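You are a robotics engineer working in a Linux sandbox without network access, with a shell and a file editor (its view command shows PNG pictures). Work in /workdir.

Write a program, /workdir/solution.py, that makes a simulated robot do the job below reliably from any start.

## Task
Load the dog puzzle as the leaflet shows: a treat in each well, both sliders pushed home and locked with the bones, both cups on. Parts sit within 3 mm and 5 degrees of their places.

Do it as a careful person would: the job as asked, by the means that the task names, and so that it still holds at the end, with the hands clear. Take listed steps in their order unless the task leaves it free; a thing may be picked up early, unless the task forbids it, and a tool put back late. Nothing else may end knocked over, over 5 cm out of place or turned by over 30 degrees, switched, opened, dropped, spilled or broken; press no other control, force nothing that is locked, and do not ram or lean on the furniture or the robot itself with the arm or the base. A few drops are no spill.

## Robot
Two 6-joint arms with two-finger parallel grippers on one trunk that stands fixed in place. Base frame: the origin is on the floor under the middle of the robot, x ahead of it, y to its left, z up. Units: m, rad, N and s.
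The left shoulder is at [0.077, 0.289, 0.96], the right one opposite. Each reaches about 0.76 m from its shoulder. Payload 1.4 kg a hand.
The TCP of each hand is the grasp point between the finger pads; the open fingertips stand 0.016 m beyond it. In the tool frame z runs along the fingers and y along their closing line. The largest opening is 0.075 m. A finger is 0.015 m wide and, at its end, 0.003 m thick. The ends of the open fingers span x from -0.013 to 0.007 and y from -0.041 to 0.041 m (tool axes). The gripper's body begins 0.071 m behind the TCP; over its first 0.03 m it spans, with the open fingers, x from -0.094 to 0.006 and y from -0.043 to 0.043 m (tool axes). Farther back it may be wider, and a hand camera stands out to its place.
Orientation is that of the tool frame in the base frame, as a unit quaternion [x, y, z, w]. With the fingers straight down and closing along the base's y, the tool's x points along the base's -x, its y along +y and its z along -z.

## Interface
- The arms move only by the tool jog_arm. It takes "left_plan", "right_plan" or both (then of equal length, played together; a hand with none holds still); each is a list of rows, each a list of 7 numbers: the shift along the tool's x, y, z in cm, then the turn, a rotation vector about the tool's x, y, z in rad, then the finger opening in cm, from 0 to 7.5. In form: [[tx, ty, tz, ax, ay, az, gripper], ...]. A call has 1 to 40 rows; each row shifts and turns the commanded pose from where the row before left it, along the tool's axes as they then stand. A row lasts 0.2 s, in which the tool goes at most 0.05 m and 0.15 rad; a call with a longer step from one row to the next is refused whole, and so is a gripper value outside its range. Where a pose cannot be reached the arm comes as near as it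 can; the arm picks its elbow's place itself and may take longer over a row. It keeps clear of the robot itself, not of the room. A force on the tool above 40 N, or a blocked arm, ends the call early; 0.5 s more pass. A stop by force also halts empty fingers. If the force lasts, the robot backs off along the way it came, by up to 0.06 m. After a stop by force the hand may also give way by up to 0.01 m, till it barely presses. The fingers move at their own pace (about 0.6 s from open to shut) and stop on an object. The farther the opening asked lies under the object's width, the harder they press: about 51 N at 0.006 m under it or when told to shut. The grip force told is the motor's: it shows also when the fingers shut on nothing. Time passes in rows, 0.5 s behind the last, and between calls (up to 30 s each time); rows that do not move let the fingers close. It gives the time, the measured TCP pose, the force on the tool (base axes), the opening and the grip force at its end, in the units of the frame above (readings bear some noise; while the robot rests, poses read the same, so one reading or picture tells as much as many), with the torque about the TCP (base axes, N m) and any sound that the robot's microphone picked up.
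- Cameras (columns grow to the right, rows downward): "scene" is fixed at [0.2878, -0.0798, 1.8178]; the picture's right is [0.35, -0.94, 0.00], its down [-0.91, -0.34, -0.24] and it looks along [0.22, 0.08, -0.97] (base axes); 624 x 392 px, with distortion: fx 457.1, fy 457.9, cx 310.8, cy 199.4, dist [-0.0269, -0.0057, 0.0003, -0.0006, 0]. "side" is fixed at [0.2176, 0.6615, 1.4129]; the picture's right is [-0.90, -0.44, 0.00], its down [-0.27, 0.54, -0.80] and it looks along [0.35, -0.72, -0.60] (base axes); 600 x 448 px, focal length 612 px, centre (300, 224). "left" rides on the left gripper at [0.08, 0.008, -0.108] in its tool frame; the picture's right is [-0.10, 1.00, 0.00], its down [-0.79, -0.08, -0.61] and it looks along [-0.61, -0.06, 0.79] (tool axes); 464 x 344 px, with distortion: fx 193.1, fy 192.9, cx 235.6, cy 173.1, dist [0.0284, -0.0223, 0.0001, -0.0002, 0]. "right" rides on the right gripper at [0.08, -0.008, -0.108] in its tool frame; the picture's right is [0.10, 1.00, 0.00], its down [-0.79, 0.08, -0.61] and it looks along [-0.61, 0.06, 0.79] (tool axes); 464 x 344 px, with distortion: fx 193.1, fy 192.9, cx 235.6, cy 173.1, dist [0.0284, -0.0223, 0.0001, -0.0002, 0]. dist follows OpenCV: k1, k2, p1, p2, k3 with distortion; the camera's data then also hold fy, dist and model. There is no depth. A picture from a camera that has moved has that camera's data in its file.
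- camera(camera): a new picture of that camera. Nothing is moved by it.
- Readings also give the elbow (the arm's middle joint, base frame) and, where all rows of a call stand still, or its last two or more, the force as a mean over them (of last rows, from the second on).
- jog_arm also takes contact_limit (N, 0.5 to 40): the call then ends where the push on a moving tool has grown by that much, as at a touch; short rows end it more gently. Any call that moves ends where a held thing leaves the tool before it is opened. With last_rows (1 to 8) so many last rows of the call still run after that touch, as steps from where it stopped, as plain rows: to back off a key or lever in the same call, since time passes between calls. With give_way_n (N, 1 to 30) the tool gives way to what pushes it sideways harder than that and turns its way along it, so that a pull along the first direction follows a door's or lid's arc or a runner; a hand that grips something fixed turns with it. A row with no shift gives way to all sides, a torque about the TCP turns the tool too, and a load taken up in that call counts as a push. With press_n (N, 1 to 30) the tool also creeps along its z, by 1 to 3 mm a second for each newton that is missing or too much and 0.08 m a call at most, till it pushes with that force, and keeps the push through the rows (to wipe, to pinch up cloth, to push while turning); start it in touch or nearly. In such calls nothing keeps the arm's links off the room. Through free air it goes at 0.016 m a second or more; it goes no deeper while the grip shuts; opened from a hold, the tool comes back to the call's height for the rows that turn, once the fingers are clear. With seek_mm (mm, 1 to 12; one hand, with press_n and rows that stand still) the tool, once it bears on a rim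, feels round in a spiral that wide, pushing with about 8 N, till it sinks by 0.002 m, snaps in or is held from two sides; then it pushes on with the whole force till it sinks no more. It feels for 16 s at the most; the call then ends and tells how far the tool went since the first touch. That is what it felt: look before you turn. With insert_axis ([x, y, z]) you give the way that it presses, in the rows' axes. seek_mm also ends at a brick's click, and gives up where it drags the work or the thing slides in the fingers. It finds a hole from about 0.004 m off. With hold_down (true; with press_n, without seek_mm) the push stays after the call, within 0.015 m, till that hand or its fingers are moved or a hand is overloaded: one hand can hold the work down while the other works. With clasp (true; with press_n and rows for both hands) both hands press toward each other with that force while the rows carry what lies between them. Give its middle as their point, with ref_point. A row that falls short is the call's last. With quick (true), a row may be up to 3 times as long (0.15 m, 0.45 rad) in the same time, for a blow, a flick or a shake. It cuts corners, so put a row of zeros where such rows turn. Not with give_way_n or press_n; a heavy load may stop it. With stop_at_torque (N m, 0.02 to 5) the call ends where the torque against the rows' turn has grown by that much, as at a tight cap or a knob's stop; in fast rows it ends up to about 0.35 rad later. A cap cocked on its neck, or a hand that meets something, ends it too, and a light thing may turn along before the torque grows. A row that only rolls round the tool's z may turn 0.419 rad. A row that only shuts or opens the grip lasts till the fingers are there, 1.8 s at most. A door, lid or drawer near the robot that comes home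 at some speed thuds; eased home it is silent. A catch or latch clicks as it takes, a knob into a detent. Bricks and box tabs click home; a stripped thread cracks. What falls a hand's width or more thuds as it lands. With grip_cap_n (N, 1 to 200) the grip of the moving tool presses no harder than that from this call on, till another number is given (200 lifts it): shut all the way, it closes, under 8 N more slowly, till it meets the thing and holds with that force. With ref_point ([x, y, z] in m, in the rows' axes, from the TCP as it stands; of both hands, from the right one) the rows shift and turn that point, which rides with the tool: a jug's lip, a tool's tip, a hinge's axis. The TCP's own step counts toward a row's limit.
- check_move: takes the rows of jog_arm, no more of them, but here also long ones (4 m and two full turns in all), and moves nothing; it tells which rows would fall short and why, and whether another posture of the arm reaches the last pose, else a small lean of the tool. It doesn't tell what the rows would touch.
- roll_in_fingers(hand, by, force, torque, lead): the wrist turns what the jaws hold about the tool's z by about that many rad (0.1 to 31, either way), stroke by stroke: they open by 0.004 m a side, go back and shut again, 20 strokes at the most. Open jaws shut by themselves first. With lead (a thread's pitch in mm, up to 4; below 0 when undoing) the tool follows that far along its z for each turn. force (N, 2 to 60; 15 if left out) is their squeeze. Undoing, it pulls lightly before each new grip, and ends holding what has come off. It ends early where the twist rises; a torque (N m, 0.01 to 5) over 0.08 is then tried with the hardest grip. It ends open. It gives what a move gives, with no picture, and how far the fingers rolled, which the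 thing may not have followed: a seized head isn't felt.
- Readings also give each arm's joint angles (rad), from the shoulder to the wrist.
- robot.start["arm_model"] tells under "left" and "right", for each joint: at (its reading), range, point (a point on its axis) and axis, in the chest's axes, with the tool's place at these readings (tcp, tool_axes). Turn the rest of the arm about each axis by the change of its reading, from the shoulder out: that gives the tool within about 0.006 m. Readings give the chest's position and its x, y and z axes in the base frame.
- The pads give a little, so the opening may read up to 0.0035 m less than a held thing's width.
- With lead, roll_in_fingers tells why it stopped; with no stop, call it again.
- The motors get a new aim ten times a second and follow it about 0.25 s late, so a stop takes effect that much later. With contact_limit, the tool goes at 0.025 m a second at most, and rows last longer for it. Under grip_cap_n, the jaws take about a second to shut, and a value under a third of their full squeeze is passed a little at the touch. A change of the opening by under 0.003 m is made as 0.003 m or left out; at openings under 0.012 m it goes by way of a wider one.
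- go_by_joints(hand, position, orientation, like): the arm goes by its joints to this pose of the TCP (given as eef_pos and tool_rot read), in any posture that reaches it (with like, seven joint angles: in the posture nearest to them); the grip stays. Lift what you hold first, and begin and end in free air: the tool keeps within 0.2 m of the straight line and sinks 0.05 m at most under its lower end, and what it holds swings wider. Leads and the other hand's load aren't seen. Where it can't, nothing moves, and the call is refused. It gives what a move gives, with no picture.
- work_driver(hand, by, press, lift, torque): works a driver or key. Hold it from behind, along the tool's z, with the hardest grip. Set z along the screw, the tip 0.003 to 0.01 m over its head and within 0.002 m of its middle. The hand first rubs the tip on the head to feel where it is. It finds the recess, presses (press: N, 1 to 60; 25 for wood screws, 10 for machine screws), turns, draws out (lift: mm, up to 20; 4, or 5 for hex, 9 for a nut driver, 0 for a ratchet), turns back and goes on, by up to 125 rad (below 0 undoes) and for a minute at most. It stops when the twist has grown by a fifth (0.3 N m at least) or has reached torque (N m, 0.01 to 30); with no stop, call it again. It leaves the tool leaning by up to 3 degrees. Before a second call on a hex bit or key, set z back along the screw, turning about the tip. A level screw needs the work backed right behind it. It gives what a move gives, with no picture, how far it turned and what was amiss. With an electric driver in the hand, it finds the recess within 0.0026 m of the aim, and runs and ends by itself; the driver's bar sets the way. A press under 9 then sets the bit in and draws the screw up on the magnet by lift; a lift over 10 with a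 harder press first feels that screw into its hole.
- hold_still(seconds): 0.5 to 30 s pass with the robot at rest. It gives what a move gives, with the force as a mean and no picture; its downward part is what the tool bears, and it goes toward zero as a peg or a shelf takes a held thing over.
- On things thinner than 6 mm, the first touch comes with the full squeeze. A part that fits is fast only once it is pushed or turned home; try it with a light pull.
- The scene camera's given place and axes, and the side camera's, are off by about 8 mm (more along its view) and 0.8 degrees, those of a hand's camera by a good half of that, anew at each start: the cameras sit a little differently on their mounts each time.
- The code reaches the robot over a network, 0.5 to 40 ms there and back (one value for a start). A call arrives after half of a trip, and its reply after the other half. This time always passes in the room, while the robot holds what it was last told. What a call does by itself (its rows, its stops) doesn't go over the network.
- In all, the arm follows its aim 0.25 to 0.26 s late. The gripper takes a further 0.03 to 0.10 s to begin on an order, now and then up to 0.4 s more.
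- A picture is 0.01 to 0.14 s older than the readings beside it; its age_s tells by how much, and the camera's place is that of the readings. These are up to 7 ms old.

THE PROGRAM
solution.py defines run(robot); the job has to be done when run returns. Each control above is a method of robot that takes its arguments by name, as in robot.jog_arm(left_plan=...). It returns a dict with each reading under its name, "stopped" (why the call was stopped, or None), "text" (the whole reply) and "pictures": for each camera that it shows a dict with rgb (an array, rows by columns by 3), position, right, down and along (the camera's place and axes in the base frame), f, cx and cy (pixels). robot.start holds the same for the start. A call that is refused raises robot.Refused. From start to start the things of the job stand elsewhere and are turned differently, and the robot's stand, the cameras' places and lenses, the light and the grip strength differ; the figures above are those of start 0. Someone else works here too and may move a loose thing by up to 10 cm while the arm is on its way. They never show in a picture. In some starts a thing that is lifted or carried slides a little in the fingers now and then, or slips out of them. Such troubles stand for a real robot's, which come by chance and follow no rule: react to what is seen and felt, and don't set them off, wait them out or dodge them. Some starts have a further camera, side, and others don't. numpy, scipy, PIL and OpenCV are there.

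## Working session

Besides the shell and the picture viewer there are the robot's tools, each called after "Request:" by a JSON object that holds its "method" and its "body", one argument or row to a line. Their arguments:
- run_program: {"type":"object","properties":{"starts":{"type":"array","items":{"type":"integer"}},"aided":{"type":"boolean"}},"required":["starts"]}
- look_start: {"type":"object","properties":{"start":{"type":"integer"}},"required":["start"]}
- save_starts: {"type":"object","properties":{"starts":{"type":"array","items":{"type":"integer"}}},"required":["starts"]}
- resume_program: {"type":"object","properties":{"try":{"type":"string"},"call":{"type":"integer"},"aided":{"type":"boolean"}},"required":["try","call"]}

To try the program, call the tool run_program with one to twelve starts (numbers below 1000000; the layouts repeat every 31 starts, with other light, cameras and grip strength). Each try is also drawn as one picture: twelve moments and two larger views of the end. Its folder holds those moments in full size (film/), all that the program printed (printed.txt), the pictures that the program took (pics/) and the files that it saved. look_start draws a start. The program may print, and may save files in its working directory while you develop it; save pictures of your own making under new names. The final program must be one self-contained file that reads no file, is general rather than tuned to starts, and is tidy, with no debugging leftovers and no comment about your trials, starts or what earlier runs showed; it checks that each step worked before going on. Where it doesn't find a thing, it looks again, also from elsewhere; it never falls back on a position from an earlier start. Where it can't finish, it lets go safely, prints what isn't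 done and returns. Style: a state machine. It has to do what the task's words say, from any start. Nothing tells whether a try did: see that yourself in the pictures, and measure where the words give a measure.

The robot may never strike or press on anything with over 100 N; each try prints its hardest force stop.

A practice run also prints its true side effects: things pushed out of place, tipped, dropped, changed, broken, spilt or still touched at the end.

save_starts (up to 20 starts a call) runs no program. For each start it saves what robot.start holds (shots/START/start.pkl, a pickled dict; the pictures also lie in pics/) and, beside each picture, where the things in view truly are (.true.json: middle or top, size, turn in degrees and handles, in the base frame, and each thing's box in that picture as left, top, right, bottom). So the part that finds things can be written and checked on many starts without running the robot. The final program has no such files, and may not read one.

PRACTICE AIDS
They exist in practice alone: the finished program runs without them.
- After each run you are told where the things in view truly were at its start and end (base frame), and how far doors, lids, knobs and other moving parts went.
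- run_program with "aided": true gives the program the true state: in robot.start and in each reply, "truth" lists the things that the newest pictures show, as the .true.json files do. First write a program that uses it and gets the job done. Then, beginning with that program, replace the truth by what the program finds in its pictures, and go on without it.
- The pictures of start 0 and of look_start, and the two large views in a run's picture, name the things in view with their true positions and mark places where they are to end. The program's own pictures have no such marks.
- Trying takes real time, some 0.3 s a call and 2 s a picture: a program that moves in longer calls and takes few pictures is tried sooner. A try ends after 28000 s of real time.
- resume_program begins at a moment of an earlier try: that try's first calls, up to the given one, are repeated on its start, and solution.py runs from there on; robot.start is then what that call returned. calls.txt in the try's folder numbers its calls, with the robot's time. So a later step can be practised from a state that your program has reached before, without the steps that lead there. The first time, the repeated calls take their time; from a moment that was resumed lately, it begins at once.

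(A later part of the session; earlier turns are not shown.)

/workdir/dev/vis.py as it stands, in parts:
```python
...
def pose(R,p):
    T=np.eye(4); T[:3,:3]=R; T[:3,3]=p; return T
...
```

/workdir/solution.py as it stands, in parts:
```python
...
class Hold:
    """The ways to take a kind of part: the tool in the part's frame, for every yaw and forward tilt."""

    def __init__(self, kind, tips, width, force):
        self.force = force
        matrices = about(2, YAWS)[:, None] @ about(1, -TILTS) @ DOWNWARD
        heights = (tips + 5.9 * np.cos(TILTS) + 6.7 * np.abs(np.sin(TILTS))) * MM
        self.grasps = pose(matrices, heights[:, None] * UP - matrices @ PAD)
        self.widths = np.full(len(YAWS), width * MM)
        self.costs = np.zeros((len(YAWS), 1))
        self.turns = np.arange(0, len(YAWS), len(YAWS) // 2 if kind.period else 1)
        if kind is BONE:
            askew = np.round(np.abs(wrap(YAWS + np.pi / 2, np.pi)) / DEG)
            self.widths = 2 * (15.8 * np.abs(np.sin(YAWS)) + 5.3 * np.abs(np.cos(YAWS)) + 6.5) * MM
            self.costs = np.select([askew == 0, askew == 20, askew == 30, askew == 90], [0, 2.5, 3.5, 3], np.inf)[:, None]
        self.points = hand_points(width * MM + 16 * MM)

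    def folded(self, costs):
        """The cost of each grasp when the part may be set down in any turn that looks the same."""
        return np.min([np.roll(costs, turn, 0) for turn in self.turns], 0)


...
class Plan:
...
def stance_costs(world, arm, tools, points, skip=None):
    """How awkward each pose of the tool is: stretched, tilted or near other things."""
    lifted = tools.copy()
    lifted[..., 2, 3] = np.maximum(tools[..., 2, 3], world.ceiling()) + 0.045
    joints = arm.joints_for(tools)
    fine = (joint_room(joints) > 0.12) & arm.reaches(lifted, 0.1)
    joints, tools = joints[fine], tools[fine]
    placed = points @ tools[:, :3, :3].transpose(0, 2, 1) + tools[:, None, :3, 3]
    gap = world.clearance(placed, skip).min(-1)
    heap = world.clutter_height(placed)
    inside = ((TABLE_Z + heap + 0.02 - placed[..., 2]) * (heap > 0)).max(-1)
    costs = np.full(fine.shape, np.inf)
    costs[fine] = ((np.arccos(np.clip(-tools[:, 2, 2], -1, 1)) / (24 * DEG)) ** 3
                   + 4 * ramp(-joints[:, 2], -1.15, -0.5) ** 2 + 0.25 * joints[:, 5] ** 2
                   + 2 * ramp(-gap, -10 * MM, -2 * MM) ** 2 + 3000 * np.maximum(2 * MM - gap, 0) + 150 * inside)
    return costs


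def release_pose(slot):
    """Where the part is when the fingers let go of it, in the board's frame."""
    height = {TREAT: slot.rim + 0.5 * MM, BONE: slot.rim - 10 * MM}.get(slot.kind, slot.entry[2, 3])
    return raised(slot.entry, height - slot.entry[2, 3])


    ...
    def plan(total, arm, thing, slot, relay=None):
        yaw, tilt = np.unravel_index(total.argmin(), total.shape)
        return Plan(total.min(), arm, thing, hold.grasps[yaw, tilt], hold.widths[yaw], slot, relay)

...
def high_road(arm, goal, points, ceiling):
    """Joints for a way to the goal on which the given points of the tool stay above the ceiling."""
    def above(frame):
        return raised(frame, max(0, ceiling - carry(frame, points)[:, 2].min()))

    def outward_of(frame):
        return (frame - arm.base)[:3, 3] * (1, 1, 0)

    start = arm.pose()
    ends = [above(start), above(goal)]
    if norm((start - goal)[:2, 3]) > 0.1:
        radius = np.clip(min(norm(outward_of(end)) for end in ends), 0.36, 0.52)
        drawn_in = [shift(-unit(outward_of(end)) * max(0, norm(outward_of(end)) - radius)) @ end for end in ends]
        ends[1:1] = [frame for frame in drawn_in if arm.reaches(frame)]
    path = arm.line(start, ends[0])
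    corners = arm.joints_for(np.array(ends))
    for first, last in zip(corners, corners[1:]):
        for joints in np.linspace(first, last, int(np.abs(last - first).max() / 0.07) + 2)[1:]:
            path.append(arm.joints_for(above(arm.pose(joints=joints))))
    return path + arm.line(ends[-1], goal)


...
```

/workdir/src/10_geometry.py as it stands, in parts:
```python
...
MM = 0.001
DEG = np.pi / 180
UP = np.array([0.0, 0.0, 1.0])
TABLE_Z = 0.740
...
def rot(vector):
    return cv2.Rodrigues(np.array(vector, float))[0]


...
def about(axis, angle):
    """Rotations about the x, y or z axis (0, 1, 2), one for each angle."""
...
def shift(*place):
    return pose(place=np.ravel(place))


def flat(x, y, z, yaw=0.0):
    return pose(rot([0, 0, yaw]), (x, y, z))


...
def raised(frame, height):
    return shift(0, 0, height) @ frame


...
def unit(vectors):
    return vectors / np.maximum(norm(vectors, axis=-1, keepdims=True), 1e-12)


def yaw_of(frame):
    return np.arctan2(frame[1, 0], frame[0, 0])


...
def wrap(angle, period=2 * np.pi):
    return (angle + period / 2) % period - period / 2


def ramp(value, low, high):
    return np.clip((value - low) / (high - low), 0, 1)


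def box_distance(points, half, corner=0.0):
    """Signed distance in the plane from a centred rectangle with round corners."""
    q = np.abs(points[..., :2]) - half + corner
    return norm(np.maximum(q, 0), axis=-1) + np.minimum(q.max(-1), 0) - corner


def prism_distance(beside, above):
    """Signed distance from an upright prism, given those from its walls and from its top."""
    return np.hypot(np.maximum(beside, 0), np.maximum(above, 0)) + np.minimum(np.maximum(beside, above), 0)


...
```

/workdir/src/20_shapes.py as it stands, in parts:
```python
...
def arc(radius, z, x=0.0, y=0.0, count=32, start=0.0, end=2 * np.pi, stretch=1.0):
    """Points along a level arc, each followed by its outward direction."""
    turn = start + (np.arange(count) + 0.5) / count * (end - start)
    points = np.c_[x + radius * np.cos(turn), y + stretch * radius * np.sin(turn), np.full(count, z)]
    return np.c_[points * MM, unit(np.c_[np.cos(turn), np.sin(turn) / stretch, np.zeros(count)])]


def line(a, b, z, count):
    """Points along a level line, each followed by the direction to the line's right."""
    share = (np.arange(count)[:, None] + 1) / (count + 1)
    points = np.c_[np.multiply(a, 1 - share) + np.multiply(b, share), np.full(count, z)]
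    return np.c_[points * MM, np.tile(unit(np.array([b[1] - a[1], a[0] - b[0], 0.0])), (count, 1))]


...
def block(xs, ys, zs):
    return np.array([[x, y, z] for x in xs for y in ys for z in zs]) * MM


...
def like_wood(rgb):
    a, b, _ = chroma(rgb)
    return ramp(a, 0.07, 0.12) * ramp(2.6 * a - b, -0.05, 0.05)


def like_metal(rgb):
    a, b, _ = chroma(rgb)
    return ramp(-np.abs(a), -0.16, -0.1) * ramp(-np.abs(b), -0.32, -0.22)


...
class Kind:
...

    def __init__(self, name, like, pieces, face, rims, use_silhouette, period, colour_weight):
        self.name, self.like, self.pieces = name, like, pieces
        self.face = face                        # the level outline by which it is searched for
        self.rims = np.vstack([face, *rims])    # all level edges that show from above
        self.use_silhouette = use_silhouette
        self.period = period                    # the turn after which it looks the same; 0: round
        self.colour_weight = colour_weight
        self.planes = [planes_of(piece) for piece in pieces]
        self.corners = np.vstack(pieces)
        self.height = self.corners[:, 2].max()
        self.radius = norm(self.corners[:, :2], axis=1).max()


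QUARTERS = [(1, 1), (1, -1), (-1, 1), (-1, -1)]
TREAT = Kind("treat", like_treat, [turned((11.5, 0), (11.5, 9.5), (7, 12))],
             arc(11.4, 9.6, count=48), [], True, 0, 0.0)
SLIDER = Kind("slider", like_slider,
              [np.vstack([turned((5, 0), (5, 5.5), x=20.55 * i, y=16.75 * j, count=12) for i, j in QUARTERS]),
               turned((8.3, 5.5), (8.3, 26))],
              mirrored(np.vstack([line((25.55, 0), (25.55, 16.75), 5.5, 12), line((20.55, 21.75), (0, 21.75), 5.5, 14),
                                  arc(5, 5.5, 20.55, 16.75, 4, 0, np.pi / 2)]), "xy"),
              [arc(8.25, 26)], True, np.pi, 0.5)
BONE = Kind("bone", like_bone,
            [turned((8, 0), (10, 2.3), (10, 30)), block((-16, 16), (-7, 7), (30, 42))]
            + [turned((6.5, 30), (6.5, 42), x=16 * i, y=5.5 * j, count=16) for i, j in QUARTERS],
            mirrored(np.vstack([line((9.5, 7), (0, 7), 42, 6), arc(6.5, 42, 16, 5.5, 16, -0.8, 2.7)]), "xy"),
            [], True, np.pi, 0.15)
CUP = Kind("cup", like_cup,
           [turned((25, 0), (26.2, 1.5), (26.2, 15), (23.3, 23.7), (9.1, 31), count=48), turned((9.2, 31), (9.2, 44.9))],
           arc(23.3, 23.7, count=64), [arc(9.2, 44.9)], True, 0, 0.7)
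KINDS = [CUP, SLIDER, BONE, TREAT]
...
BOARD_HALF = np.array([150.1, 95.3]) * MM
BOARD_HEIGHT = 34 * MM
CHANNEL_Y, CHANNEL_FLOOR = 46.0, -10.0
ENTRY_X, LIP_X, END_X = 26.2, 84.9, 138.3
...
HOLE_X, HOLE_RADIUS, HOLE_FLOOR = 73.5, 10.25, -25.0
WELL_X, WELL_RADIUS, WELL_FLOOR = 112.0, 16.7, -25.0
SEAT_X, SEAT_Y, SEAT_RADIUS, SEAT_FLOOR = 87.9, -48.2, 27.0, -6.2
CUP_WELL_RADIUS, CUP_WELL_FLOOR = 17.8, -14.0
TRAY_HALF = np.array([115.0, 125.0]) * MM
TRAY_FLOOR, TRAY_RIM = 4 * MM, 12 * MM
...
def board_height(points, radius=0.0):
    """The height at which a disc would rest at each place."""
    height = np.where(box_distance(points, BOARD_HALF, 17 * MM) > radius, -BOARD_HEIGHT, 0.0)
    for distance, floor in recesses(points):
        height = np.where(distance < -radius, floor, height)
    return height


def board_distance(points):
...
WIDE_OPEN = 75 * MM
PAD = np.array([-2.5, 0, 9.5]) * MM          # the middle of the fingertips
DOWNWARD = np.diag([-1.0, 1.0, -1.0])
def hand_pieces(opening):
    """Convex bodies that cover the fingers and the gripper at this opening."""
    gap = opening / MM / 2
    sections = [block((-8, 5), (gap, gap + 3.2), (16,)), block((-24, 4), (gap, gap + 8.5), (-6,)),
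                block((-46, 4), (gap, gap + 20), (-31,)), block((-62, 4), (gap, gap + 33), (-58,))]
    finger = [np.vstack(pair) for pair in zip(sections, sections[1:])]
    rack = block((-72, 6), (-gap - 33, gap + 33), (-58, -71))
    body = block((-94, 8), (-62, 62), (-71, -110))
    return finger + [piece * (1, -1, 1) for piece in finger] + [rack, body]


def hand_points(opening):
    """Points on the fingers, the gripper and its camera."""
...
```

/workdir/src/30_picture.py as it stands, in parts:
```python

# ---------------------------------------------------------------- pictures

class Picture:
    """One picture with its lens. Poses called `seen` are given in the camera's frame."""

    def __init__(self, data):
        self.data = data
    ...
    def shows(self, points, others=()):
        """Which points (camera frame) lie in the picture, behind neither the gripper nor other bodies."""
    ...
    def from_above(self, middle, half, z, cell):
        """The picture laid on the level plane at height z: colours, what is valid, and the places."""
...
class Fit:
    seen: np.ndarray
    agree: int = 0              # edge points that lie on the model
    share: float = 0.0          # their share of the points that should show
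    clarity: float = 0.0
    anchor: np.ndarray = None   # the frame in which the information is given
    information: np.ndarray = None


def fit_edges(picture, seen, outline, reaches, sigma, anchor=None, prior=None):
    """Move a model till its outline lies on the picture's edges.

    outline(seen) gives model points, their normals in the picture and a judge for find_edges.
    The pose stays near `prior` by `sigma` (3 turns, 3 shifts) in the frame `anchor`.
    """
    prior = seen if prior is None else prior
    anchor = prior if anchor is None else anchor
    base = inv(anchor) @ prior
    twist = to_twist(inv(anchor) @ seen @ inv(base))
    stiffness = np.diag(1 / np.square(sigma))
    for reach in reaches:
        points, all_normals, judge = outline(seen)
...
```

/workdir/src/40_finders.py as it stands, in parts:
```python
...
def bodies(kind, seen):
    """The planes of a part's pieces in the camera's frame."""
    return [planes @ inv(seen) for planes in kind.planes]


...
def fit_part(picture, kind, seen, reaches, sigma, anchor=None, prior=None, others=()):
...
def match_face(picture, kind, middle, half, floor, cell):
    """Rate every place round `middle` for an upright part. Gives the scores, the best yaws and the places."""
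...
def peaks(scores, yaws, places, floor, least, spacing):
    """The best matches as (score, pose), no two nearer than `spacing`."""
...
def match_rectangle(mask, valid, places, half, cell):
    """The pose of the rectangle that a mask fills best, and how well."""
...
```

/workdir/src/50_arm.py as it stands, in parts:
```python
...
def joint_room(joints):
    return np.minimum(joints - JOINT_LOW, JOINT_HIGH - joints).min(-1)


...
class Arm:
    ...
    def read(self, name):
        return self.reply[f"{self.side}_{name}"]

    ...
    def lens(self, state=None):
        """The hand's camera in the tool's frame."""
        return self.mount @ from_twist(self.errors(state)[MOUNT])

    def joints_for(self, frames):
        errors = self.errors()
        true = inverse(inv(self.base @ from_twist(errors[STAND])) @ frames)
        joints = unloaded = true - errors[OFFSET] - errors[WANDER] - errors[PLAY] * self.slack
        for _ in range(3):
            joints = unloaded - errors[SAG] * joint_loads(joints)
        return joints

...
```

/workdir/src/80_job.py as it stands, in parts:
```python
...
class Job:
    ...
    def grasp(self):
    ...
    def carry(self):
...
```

```bash
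cd /workdir; python3 - <<'E'
import re
def sub(f,a,b,n=1):
    s=open(f).read(); assert a in s,(f,a); open(f,'w').write(s.replace(a,b) if n==0 else s.replace(a,b,n))
f='src/20_shapes.py'
sub(f,"def __init__(self, name, like, pieces, face, rims, use_silhouette, period, colour_weight):","def __init__(self, name, like, pieces, face, rims, period, colour_weight):")
sub(f,"        self.use_silhouette = use_silhouette\n","")
sub(f,"[], True, 0, 0.0)","[], 0, 0.0)")
sub(f,"[arc(8.25, 26)], True, np.pi, 0.5)","[arc(8.25, 26)], np.pi, 0.5)")
sub(f,"[], True, np.pi, 0.15)","[], np.pi, 0.15)")
sub(f,"[arc(9.2, 44.9)], True, 0, 0.7)","[arc(9.2, 44.9)], 0, 0.7)")
sub(f,"        self.radius = norm(self.corners[:, :2], axis=1).max()\n","        self.radius = norm(self.corners[:, :2], axis=1).max()\n        self.foot = pieces[0][:, 1].max()       # half the width of what it stands on\n")
sub(f,"""    sections = [block((-8, 5), (gap, gap + 3.2), (16,)), block((-24, 4), (gap, gap + 8.5), (-6,)),
                block((-46, 4), (gap, gap + 20), (-31,)), block((-62, 4), (gap, gap + 33), (-58,))]
""","""    sections = [block((-8, 5), (gap, gap + 3.2), (16,)), block((-24, 4), (gap, gap + 8.5), (-6,)),
                block((-46, 4), (gap, gap + 20), (-31,)), block((-62, 4), (gap, gap + 33), (-58,))]
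""")
f='src/30_picture.py'
sub(f,"""    information: np.ndarray = None

""","""    information: np.ndarray = None

    @property
    def merit(self):
        return self.share * self.clarity if self.agree >= 14 else 0.0


def best_fit(fits):
    \"\"\"The best of some fits, which are made only till one is beyond doubt.\"\"\"
    best = next(fits)
    while best.merit < SURE and (fit := next(fits, None)):
        best = max(best, fit, key=lambda fit: fit.merit)
    return best

""")
sub(f,"""# ---------------------------------------------------------------- pictures

""","""# ---------------------------------------------------------------- pictures

LIKELY, SURE = 0.22, 0.5        # merits of a fit


""")
E
python3 -V
cat > src/60_world.py <<'E'


# ---------------------------------------------------------------- what lies where

REGION_MIDDLE, REGION_HALF = np.array([0.54, 0.04]), np.array([0.36, 0.58])
MAP_CELL = 5 * MM
HOME_X = END_X - 25.5
NEARBY = [shift(6 * MM * x, 6 * MM * y, 0) for x, y in ((0, 0), (1, 0), (-1, 0), (0, 1), (0, -1))]


@dataclass(eq=False)
class Thing:
    kind: Kind
    pose: np.ndarray
    score: float = 1.0


@dataclass(eq=False)
class Slot:
    """A part's place. Poses are in the board's frame, and heights are those of the part's foot."""
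    name: str
    kind: Kind
    entry: np.ndarray           # where the part is set down
    home: np.ndarray            # where it is to end
    rim: float                  # where it would first bear if it missed
    part: np.ndarray = None     # where it was last seen, once it is in
    done: bool = False


def board_slots():
    """All places, in the leaflet's order."""
    rows = [("treat in channel well", TREAT, WELL_X, WELL_X, CHANNEL_Y, WELL_FLOOR, CHANNEL_FLOOR),
            ("treat in cup well", TREAT, SEAT_X, SEAT_X, SEAT_Y, CUP_WELL_FLOOR, SEAT_FLOOR),
            ("slider", SLIDER, (ENTRY_X + LIP_X) / 2, HOME_X, CHANNEL_Y, CHANNEL_FLOOR, 0),
            ("bone", BONE, HOLE_X, HOLE_X, CHANNEL_Y, HOLE_FLOOR, CHANNEL_FLOOR),
            ("cup", CUP, SEAT_X, SEAT_X, SEAT_Y, SEAT_FLOOR, 0)]
    return [Slot(f"{end} {name}", kind, *(flat(sign * x * MM, y * MM, z * MM) for x in (entry_x, home_x)), rim * MM)
            for name, kind, entry_x, home_x, y, z, rim in rows for sign, end in ((-1, "left"), (1, "right"))]


def gap_between(a, b):
    return norm((a - b)[:2, 3])


def overlap(a, b):
    return gap_between(a.pose, b.pose) < 0.9 * (a.kind.foot + b.kind.foot)


def map_value(image, points):
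    cells = np.round((points[..., :2] - REGION_MIDDLE + REGION_HALF) / MAP_CELL).astype(int)
    cells = np.clip(cells, 0, np.array(image.shape[::-1]) - 1)
    return image[cells[..., 1], cells[..., 0]]


class World:
    def __init__(self, belief):
        self.belief = belief
        self.slots = board_slots()
        self.loose = []
        self.snags = []                             # poses of the tool at which no part could be taken
        self.tray = None
        self.clutter = np.zeros((2, 2), np.float32)  # a map of the heights to keep above
        self.bare = np.zeros((2, 2), np.float32)     # a map of how far the free table top extends

    def things(self, skip=None):
        board = self.belief.board()
        placed = [Thing(slot.kind, board @ slot.part) for slot in self.slots if slot.part is not None and slot is not skip]
        return placed + [thing for thing in self.loose if thing is not skip]

    def blockers(self, picture, skip=None):
        return [planes for thing in self.things(skip) if thing.kind is not TREAT
                for planes in bodies(thing.kind, inv(picture.camera) @ thing.pose)]

    def from_board(self, points):
        return box_distance(carry(inv(self.belief.board()), points), BOARD_HALF, 17 * MM)

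    def from_tray(self, points):
        if self.tray is None:
            return np.ones(np.shape(points)[:-1])
        return box_distance(carry(inv(self.tray), points), TRAY_HALF, 15 * MM)

    def standing(self, kind, frame):
        """The pose in which a part would stand level there."""
        board, place = self.belief.board(), frame[:3, 3]
        on_board = board[2, 3] + board_height(carry(inv(board), place), kind.foot - 3 * MM)
        return flat(*place[:2], max(on_board, TABLE_Z + TRAY_FLOOR * (self.from_tray(place) < 0)), yaw_of(frame))

    def ceiling(self):
        """A height above the board and all parts."""
        tops = [carry(thing.pose, thing.kind.corners)[:, 2].max() for thing in self.things()]
        return max(tops + [TABLE_Z + TRAY_FLOOR + CUP.height]) + 14 * MM

    def clearance(self, points, skip=None):
        """The distance of each point from the board, the tray's rim, the parts and the room under them."""
        beside = np.abs(self.from_tray(points) + 3 * MM) - 3 * MM
        gap = np.minimum(board_distance(carry(inv(self.belief.board()), points)),
                         prism_distance(beside, points[..., 2] - TABLE_Z - TRAY_RIM))
        for thing in self.things(skip):
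            near = norm(points - thing.pose[:3, 3], axis=-1) < 0.07
            for planes in thing.kind.planes:
                planes = planes @ inv(thing.pose)
                planes = planes[planes[:, 2] > -0.3]
                gap[near] = np.minimum(gap[near], (points[near] @ planes[:, :3].T + planes[:, 3]).max(-1))
        return gap

    def map_table(self, picture):
        """Find the tray, and take all else that is large and not the table's wood for a heap to keep off."""
        rgb, valid, places = picture.from_above(REGION_MIDDLE, REGION_HALF, TABLE_Z + 5 * MM, MAP_CELL)
        wood = like_wood(rgb) > 0.5
        metal = np.maximum(like_metal(rgb), 0.5 * ~wood) * (self.from_board(places) > 0)
        score, tray = match_rectangle(metal, valid, places, TRAY_HALF, MAP_CELL)
        if score > 0.5:
            self.tray = tray

        def depth(mask, *steps):
            mask = mask.astype(np.uint8)
            for operation, size in steps:
                mask = cv2.morphologyEx(mask, operation, cv2.getStructuringElement(cv2.MORPH_ELLIPSE, (size, size)))
            return MAP_CELL * cv2.distanceTransform(mask, cv2.DIST_L2, 5)

        known = (self.from_board(places) < 0.025) | (self.from_tray(places) < 0.01)
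        self.clutter = np.minimum(2 * depth(valid & ~wood & ~known, (cv2.MORPH_CLOSE, 3), (cv2.MORPH_OPEN, 14)), 0.27)
        self.bare = depth(valid & (wood | known), (cv2.MORPH_CLOSE, 3))

    def candidates(self, picture, middle, half, cell, on_board=False):
        """What looks like an upright part, without those that overlap a likelier one."""
        floor = TABLE_Z + (BOARD_HEIGHT - 2 * MM if on_board else TRAY_FLOOR / 2)
        found = [Thing(kind, self.standing(kind, place), score) for kind in KINDS
                 for score, place in peaks(*match_face(picture, kind, middle, half, floor, cell), floor, 0.5, 1.6 * kind.radius)
                 if (self.from_board(place[:3, 3]) < 5 * MM) == on_board and map_value(self.clutter, place[:3, 3]) < 0.03]
        kept = []
        for thing in sorted(found, key=lambda thing: 0.35 * (thing.kind is TREAT) - thing.score):
            if all(gap_between(thing.pose, other.pose) > 0.8 * (thing.kind.radius + other.kind.radius) for other in kept):
                kept.append(thing)
        return kept

    def track(self, picture, thing):
        """Fit a loose part anew in a hand's picture. Tells whether it is there."""
        kind, others = thing.kind, self.blockers(picture, thing)

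        def fit_from(guess, reaches, lean, rise):
            sigma = [lean, lean, 10 * DEG if kind.period else 1e-4, 8 * MM, 8 * MM, rise]
            return fit_part(picture, kind, inv(picture.camera) @ guess, reaches, sigma, others=others)

        level = self.standing(kind, thing.pose)
        fit = best_fit(fit_from(near @ level, reaches, 0.1 * DEG, 0.1 * MM)
                       for near, reaches in [(NEARBY[0], (5, 3, 2))] + [(near, (12, 9, 6, 4, 3, 2)) for near in NEARBY])
        if fit.merit < SURE:
            leaning = best_fit(fit_from(guess, (9, 6, 4, 3, 2), 6 * DEG, 3 * MM)
                               for guess in (thing.pose, picture.camera @ fit.seen))
            fit = leaning if leaning.merit > fit.merit + 0.15 else fit
        if fit.merit < LIKELY:
            return False
        thing.pose, thing.score = picture.camera @ fit.seen, max(thing.score, 0.8)
        return True

    def scan(self, picture, middle, half, on_board=False):
        """Put right what is known of the loose parts round a place. Gives those that the picture shows."""
        found = [thing for thing in self.loose
                 if norm(thing.pose[:2, 3] - middle) < half + 0.05 and self.track(picture, thing)]
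        placed = [thing for thing in self.things() if thing not in self.loose]
        for new in self.candidates(picture, middle, (half, half), 1.25 * MM, on_board):
            if not any(overlap(new, old) for old in found + placed) and self.track(picture, new):
                self.loose = [old for old in self.loose if old in found or not overlap(new, old)] + [new]
                found.append(new)
        return found
E
cat > src/70_plan.py <<'E'


# ---------------------------------------------------------------- choosing arm, grasp and way

YAWS = np.arange(36) * 10 * DEG
TILTS = np.array([-7, 0, 7, 14, 21, 28, 35, 42, 48, 54]) * DEG
LOOSE_GRIP = 16 * MM            # how much wider than a part the fingers come down on it
RELAY_COST = 3.0
BLOCKED_COST = 14.0
OPEN_HAND = hand_points(WIDE_OPEN)


class Hold:
    """The ways to take a kind of part: the tool in the part's frame, for every yaw and forward tilt."""

    def __init__(self, kind, tips, width, force, release, lean=0):
        self.force = force
        self.release = release * MM     # how much the fingers open to let go
        self.lean = lean * DEG          # how far it is tipped on its way in
        matrices = about(2, YAWS)[:, None] @ about(1, -TILTS) @ DOWNWARD
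        heights = (tips + 5.9 * np.cos(TILTS) + 6.7 * np.abs(np.sin(TILTS))) * MM
        self.grasps = pose(matrices, heights[:, None] * UP - matrices @ PAD)
        self.widths = np.full(len(YAWS), width * MM)
        self.costs = np.zeros((len(YAWS), 1))
        self.turns = np.where(wrap(YAWS + 0.01, kind.period or YAWS[1]) ** 2 < 0.001, 0, np.inf)
        if kind is BONE:
            askew = np.round(np.abs(wrap(YAWS + np.pi / 2, np.pi)) / YAWS[1]).astype(int)
            self.widths = 2 * (16 * np.abs(np.sin(askew * YAWS[1])) + 5.5 * np.cos(askew * YAWS[1]) + 6.5) * MM
            self.costs = np.array([0, 1.2, 2.5, 4, 6, np.inf, 6, 4.5, 3.5, 3])[askew, None]
        self.taking, self.leaving = (np.stack([hand_points(width + room) for width in self.widths])[:, None]
                                     for room in (LOOSE_GRIP, self.release))


HOLDS = {TREAT: Hold(TREAT, 2.5, 23, 6, 6), SLIDER: Hold(SLIDER, 13.5, 16.8, 35, 9, lean=7),
         BONE: Hold(BONE, 32.0, 45, 25, 5), CUP: Hold(CUP, 34.0, 18.4, 35, 9, lean=6)}


@dataclass
class Plan:
    cost: float
    arm: Arm
    thing: Thing
    grasp: np.ndarray
    width: float
    aside: bool                 # whether the part is only taken out of the way


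@dataclass
class Berth:
    """Somewhere to put a part down: a slot, or a free spot on the way to one."""
    frame: np.ndarray
    costs: np.ndarray           # for each turn of the part
    slot: Slot = None


def slant_of(tools):
    return np.arccos(np.clip(-tools[..., 2, 2], -1, 1))


def stance_costs(world, arm, tools, points, skip=None):
    """How awkward each pose of the tool is: stretched, tilted or near other things."""
    lifted = tools.copy()
    lifted[..., 2, 3] = np.maximum(tools[..., 2, 3], world.ceiling() + 0.04)
    joints = arm.joints_for(tools)
    fine = (joint_room(joints) > 0.12) & arm.reaches(lifted, 0.08)
    joints, tools, points = joints[fine], tools[fine], np.broadcast_to(points, fine.shape + points.shape[-2:])[fine]
    placed = points @ tools[:, :3, :3].transpose(0, 2, 1) + tools[:, None, :3, 3]
    gap = world.clearance(placed, skip).min(-1)
    heap = map_value(world.clutter, placed)
    inside = ((TABLE_Z + heap + 0.02 - placed[..., 2]) * (heap > 0)).max(-1)
    grazing = (TABLE_Z + 14 * MM - placed[..., 2]) * (points[..., 2] < -0.05)
    costs = np.full(fine.shape, np.inf)
    costs[fine] = ((slant_of(tools) / (28 * DEG)) ** 2 + 3 * ramp(-joints[:, 2], -1.15, -0.5) ** 2
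                   + 0.25 * joints[:, 5] ** 2 + 2 * ramp(-gap, -10 * MM, -2 * MM) ** 2
                   + 3000 * np.maximum(2 * MM - gap, 0) + 150 * inside + 500 * grazing.max(-1))
    return costs


def berth_costs(world, arm, berth, tools, points):
    """A part is set into a slot the less surely, the more the tool is tilted."""
    return stance_costs(world, arm, tools, points) + (berth.slot is not None) * (slant_of(tools) / (27 * DEG)) ** 4


def grasp_costs(world, arm, hold, berth):
    """What it costs to bring a part to a berth, for each grasp."""
    costs = berth_costs(world, arm, berth, berth.frame @ hold.grasps, hold.leaving)
    return np.min([np.roll(costs, -turn, 0) + cost for turn, cost in enumerate(berth.costs)], 0)


def release_pose(slot):
    """Where the part is when the fingers let go of it, in the board's frame."""
    height = {TREAT: slot.rim + 1 * MM, BONE: slot.rim - 11 * MM}.get(slot.kind, slot.entry[2, 3])
    return raised(slot.entry, height - slot.entry[2, 3])


def slot_berths(world, slots):
    return [Berth(world.belief.board() @ release_pose(slot), HOLDS[slot.kind].turns, slot) for slot in slots]


def free_spots(world, kind, count=5):
    """Free places on the table or the tray, near the robot's middle."""
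    xs, ys = np.meshgrid(np.arange(0.28, 0.57, 0.02), np.arange(-0.32, 0.33, 0.02))
    places = np.c_[xs.ravel(), ys.ravel(), np.full(xs.size, TABLE_Z)]
    room = np.min([world.from_board(places) - 0.01, np.abs(world.from_tray(places)) + 0.015, map_value(world.bare, places)]
                  + [norm(places - thing.pose[:3, 3], axis=1) - thing.kind.radius for thing in world.loose], 0)
    rating = np.minimum(room, 0.065) - 0.12 * norm(places[:, :2] - (0.36, 0), axis=1) - (room < 0.045)
    spots = []
    for _ in range(count):
        spots.append(world.standing(kind, shift(places[rating.argmax()])))
        rating[norm(places - places[rating.argmax()], axis=1) < 0.07] = -np.inf
    return spots


def spot_berths(world, arms, kind, onward, relay_cost):
    """Free spots, with what it costs to take the part from there to one of the onward berths."""
    hold, berths = HOLDS[kind], []
    rest = {arm: np.min([grasp_costs(world, arm, hold, berth) for berth in onward], 0) if onward else 0 for arm in arms}
    for spot in free_spots(world, kind):
        there = {arm: stance_costs(world, arm, spot @ hold.grasps, hold.taking) for arm in arms}
        costs = [min((np.roll(there[arm], -turn, 0) + hold.costs + rest[arm]).min() for arm in arms)
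                 for turn in range(len(YAWS))]
        berths.append(Berth(spot, relay_cost + np.minimum(costs, 100)))
    return berths


def best_plan(world, arms, things, berths, inertia=1.0):
    """The best arm, part and grasp by which to get a part to one of the berths."""
    hold, plans = HOLDS[things[0].kind], []
    for arm in arms:
        rest = hold.costs + np.min([grasp_costs(world, arm, hold, berth) for berth in berths], 0)
        for thing in things:
            tools = thing.pose @ hold.grasps

            def unlike(other):
                return np.minimum(norm(tools[..., :3, :3] - other[:3, :3], axis=(-2, -1)), 0.5) / 0.5

            costs = (rest + stance_costs(world, arm, tools, hold.taking, thing) + 8 * max(0.7 - thing.score, 0)
                     + inertia * (0.3 * unlike(arm.pose()) + 10 * min(gap_between(thing.pose, arm.pose()), 0.06))
                     + sum(4 - 2.5 * unlike(snag) for snag in world.snags if gap_between(snag, thing.pose) < 0.025))
            yaw, tilt = np.unravel_index(costs.argmin(), costs.shape)
            plans.append(Plan(costs.min(), arm, thing, hold.grasps[yaw, tilt], hold.widths[yaw], berths[0].slot is None))
    return min(plans, key=lambda plan: plan.cost)


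def make_way(world, arms, plan, berths):
    """Where a neighbour blocks the planned grasp, a plan to set that neighbour aside."""
    best = plan
    for other in [thing for thing in world.loose if 0 < gap_between(thing.pose, plan.thing.pose) < 0.18]:
        world.loose.remove(other)
        gain = plan.cost - best_plan(world, arms, [plan.thing], berths).cost
        world.loose.append(other)
        if gain > 4:
            aside = best_plan(world, arms, [other], spot_berths(world, arms, other.kind, [], 0))
            aside.cost += plan.cost - gain
            best = min(best, aside, key=lambda plan: plan.cost)
    return best


def way_in(slot, target, direction, lean):
    """Poses of a part that dips its leading edge into its place, slides up to the wall and is laid level."""
    edge = target[:3, 3] + slot.kind.foot * direction
    floor, play = target[2, 3], np.sign(lean) * MM
    steps = [(lean, -3 * play, slot.rim + 5 * MM), (lean, -3 * play, slot.rim - 3 * MM),
             (lean, 3.2 * play, slot.rim - 3.5 * MM), (0, 3.2 * play, slot.rim - 5.5 * MM), (0, play, floor - 2.5 * MM)]
    return [pose(rot(angle * np.cross(UP, direction)), edge + ahead * direction + (height - floor) * UP) @ shift(-edge) @ target
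            for angle, ahead, height in steps]


def viewpoint(world, arms, near_arm, place, distance, earlier=()):
    """An arm and a pose from which its camera looks down on a place, away from earlier viewpoints."""
    matrices = (about(2, YAWS)[:, None] @ about(1, -TILTS) @ DOWNWARD)[:, :, None]
    sights = np.array([[0.04, 0, distance], [0.015, 0, distance]])
    tools = pose(matrices.repeat(2, 2), place - (matrices @ sights[..., None])[..., 0])
    tools[..., 2, 3] += np.maximum(world.ceiling() + 0.004 - (tools[..., 2, :3] @ OPEN_HAND.T).min(-1) - tools[..., 2, 3], 0)
    costs = []
    for arm in arms:
        rays = unit((tools @ arm.lens())[..., :3, 3] - place)
        turn = norm(tools[..., :3, :3] - arm.pose()[:3, :3], axis=(-2, -1))
        costs.append(stance_costs(world, arm, tools, OPEN_HAND) + (np.arccos(rays[..., 2]) / (25 * DEG)) ** 2
                     + (0.6 * turn if arm is near_arm else 3)
                     + sum(6 * ramp(-norm(rays - unit(eye - place), axis=-1), -0.35, -0.1) for eye in earlier))
    index, *which = np.unravel_index(np.argmin(costs), np.shape(costs))
    return (arms[index], tools[tuple(which)]) if np.min(costs) < 30 else None


def high_road(arm, goal, points, ceiling):
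    """Joints for a way to the goal on which the given points of the tool stay above the ceiling."""
    def above(frame):
        return raised(frame, max(0, ceiling - carry(frame, points)[:, 2].min()))

    def outward_of(frame):
        return (frame - arm.base)[:3, 3] * (1, 1, 0)

    start = arm.pose()
    ends = [above(start), above(goal)]
    if gap_between(start, goal) > 0.1:
        radius = np.clip(min(norm(outward_of(end)) for end in ends), 0.36, 0.52)
        drawn_in = [shift(-unit(outward_of(end)) * max(0, norm(outward_of(end)) - radius)) @ end for end in ends]
        ends[1:1] = [frame for frame in drawn_in if arm.reaches(frame)]
    path = arm.line(start, ends[0])
    corners = arm.joints_for(np.array(ends))
    for first, last in zip(corners, corners[1:]):
        for joints in np.linspace(first, last, int(np.abs(last - first).max() / 0.07) + 2)[1:]:
            path.append(arm.joints_for(above(arm.pose(joints=joints))))
    return path + arm.line(ends[-1], goal)
E
```

```text
Python 3.13.15
```

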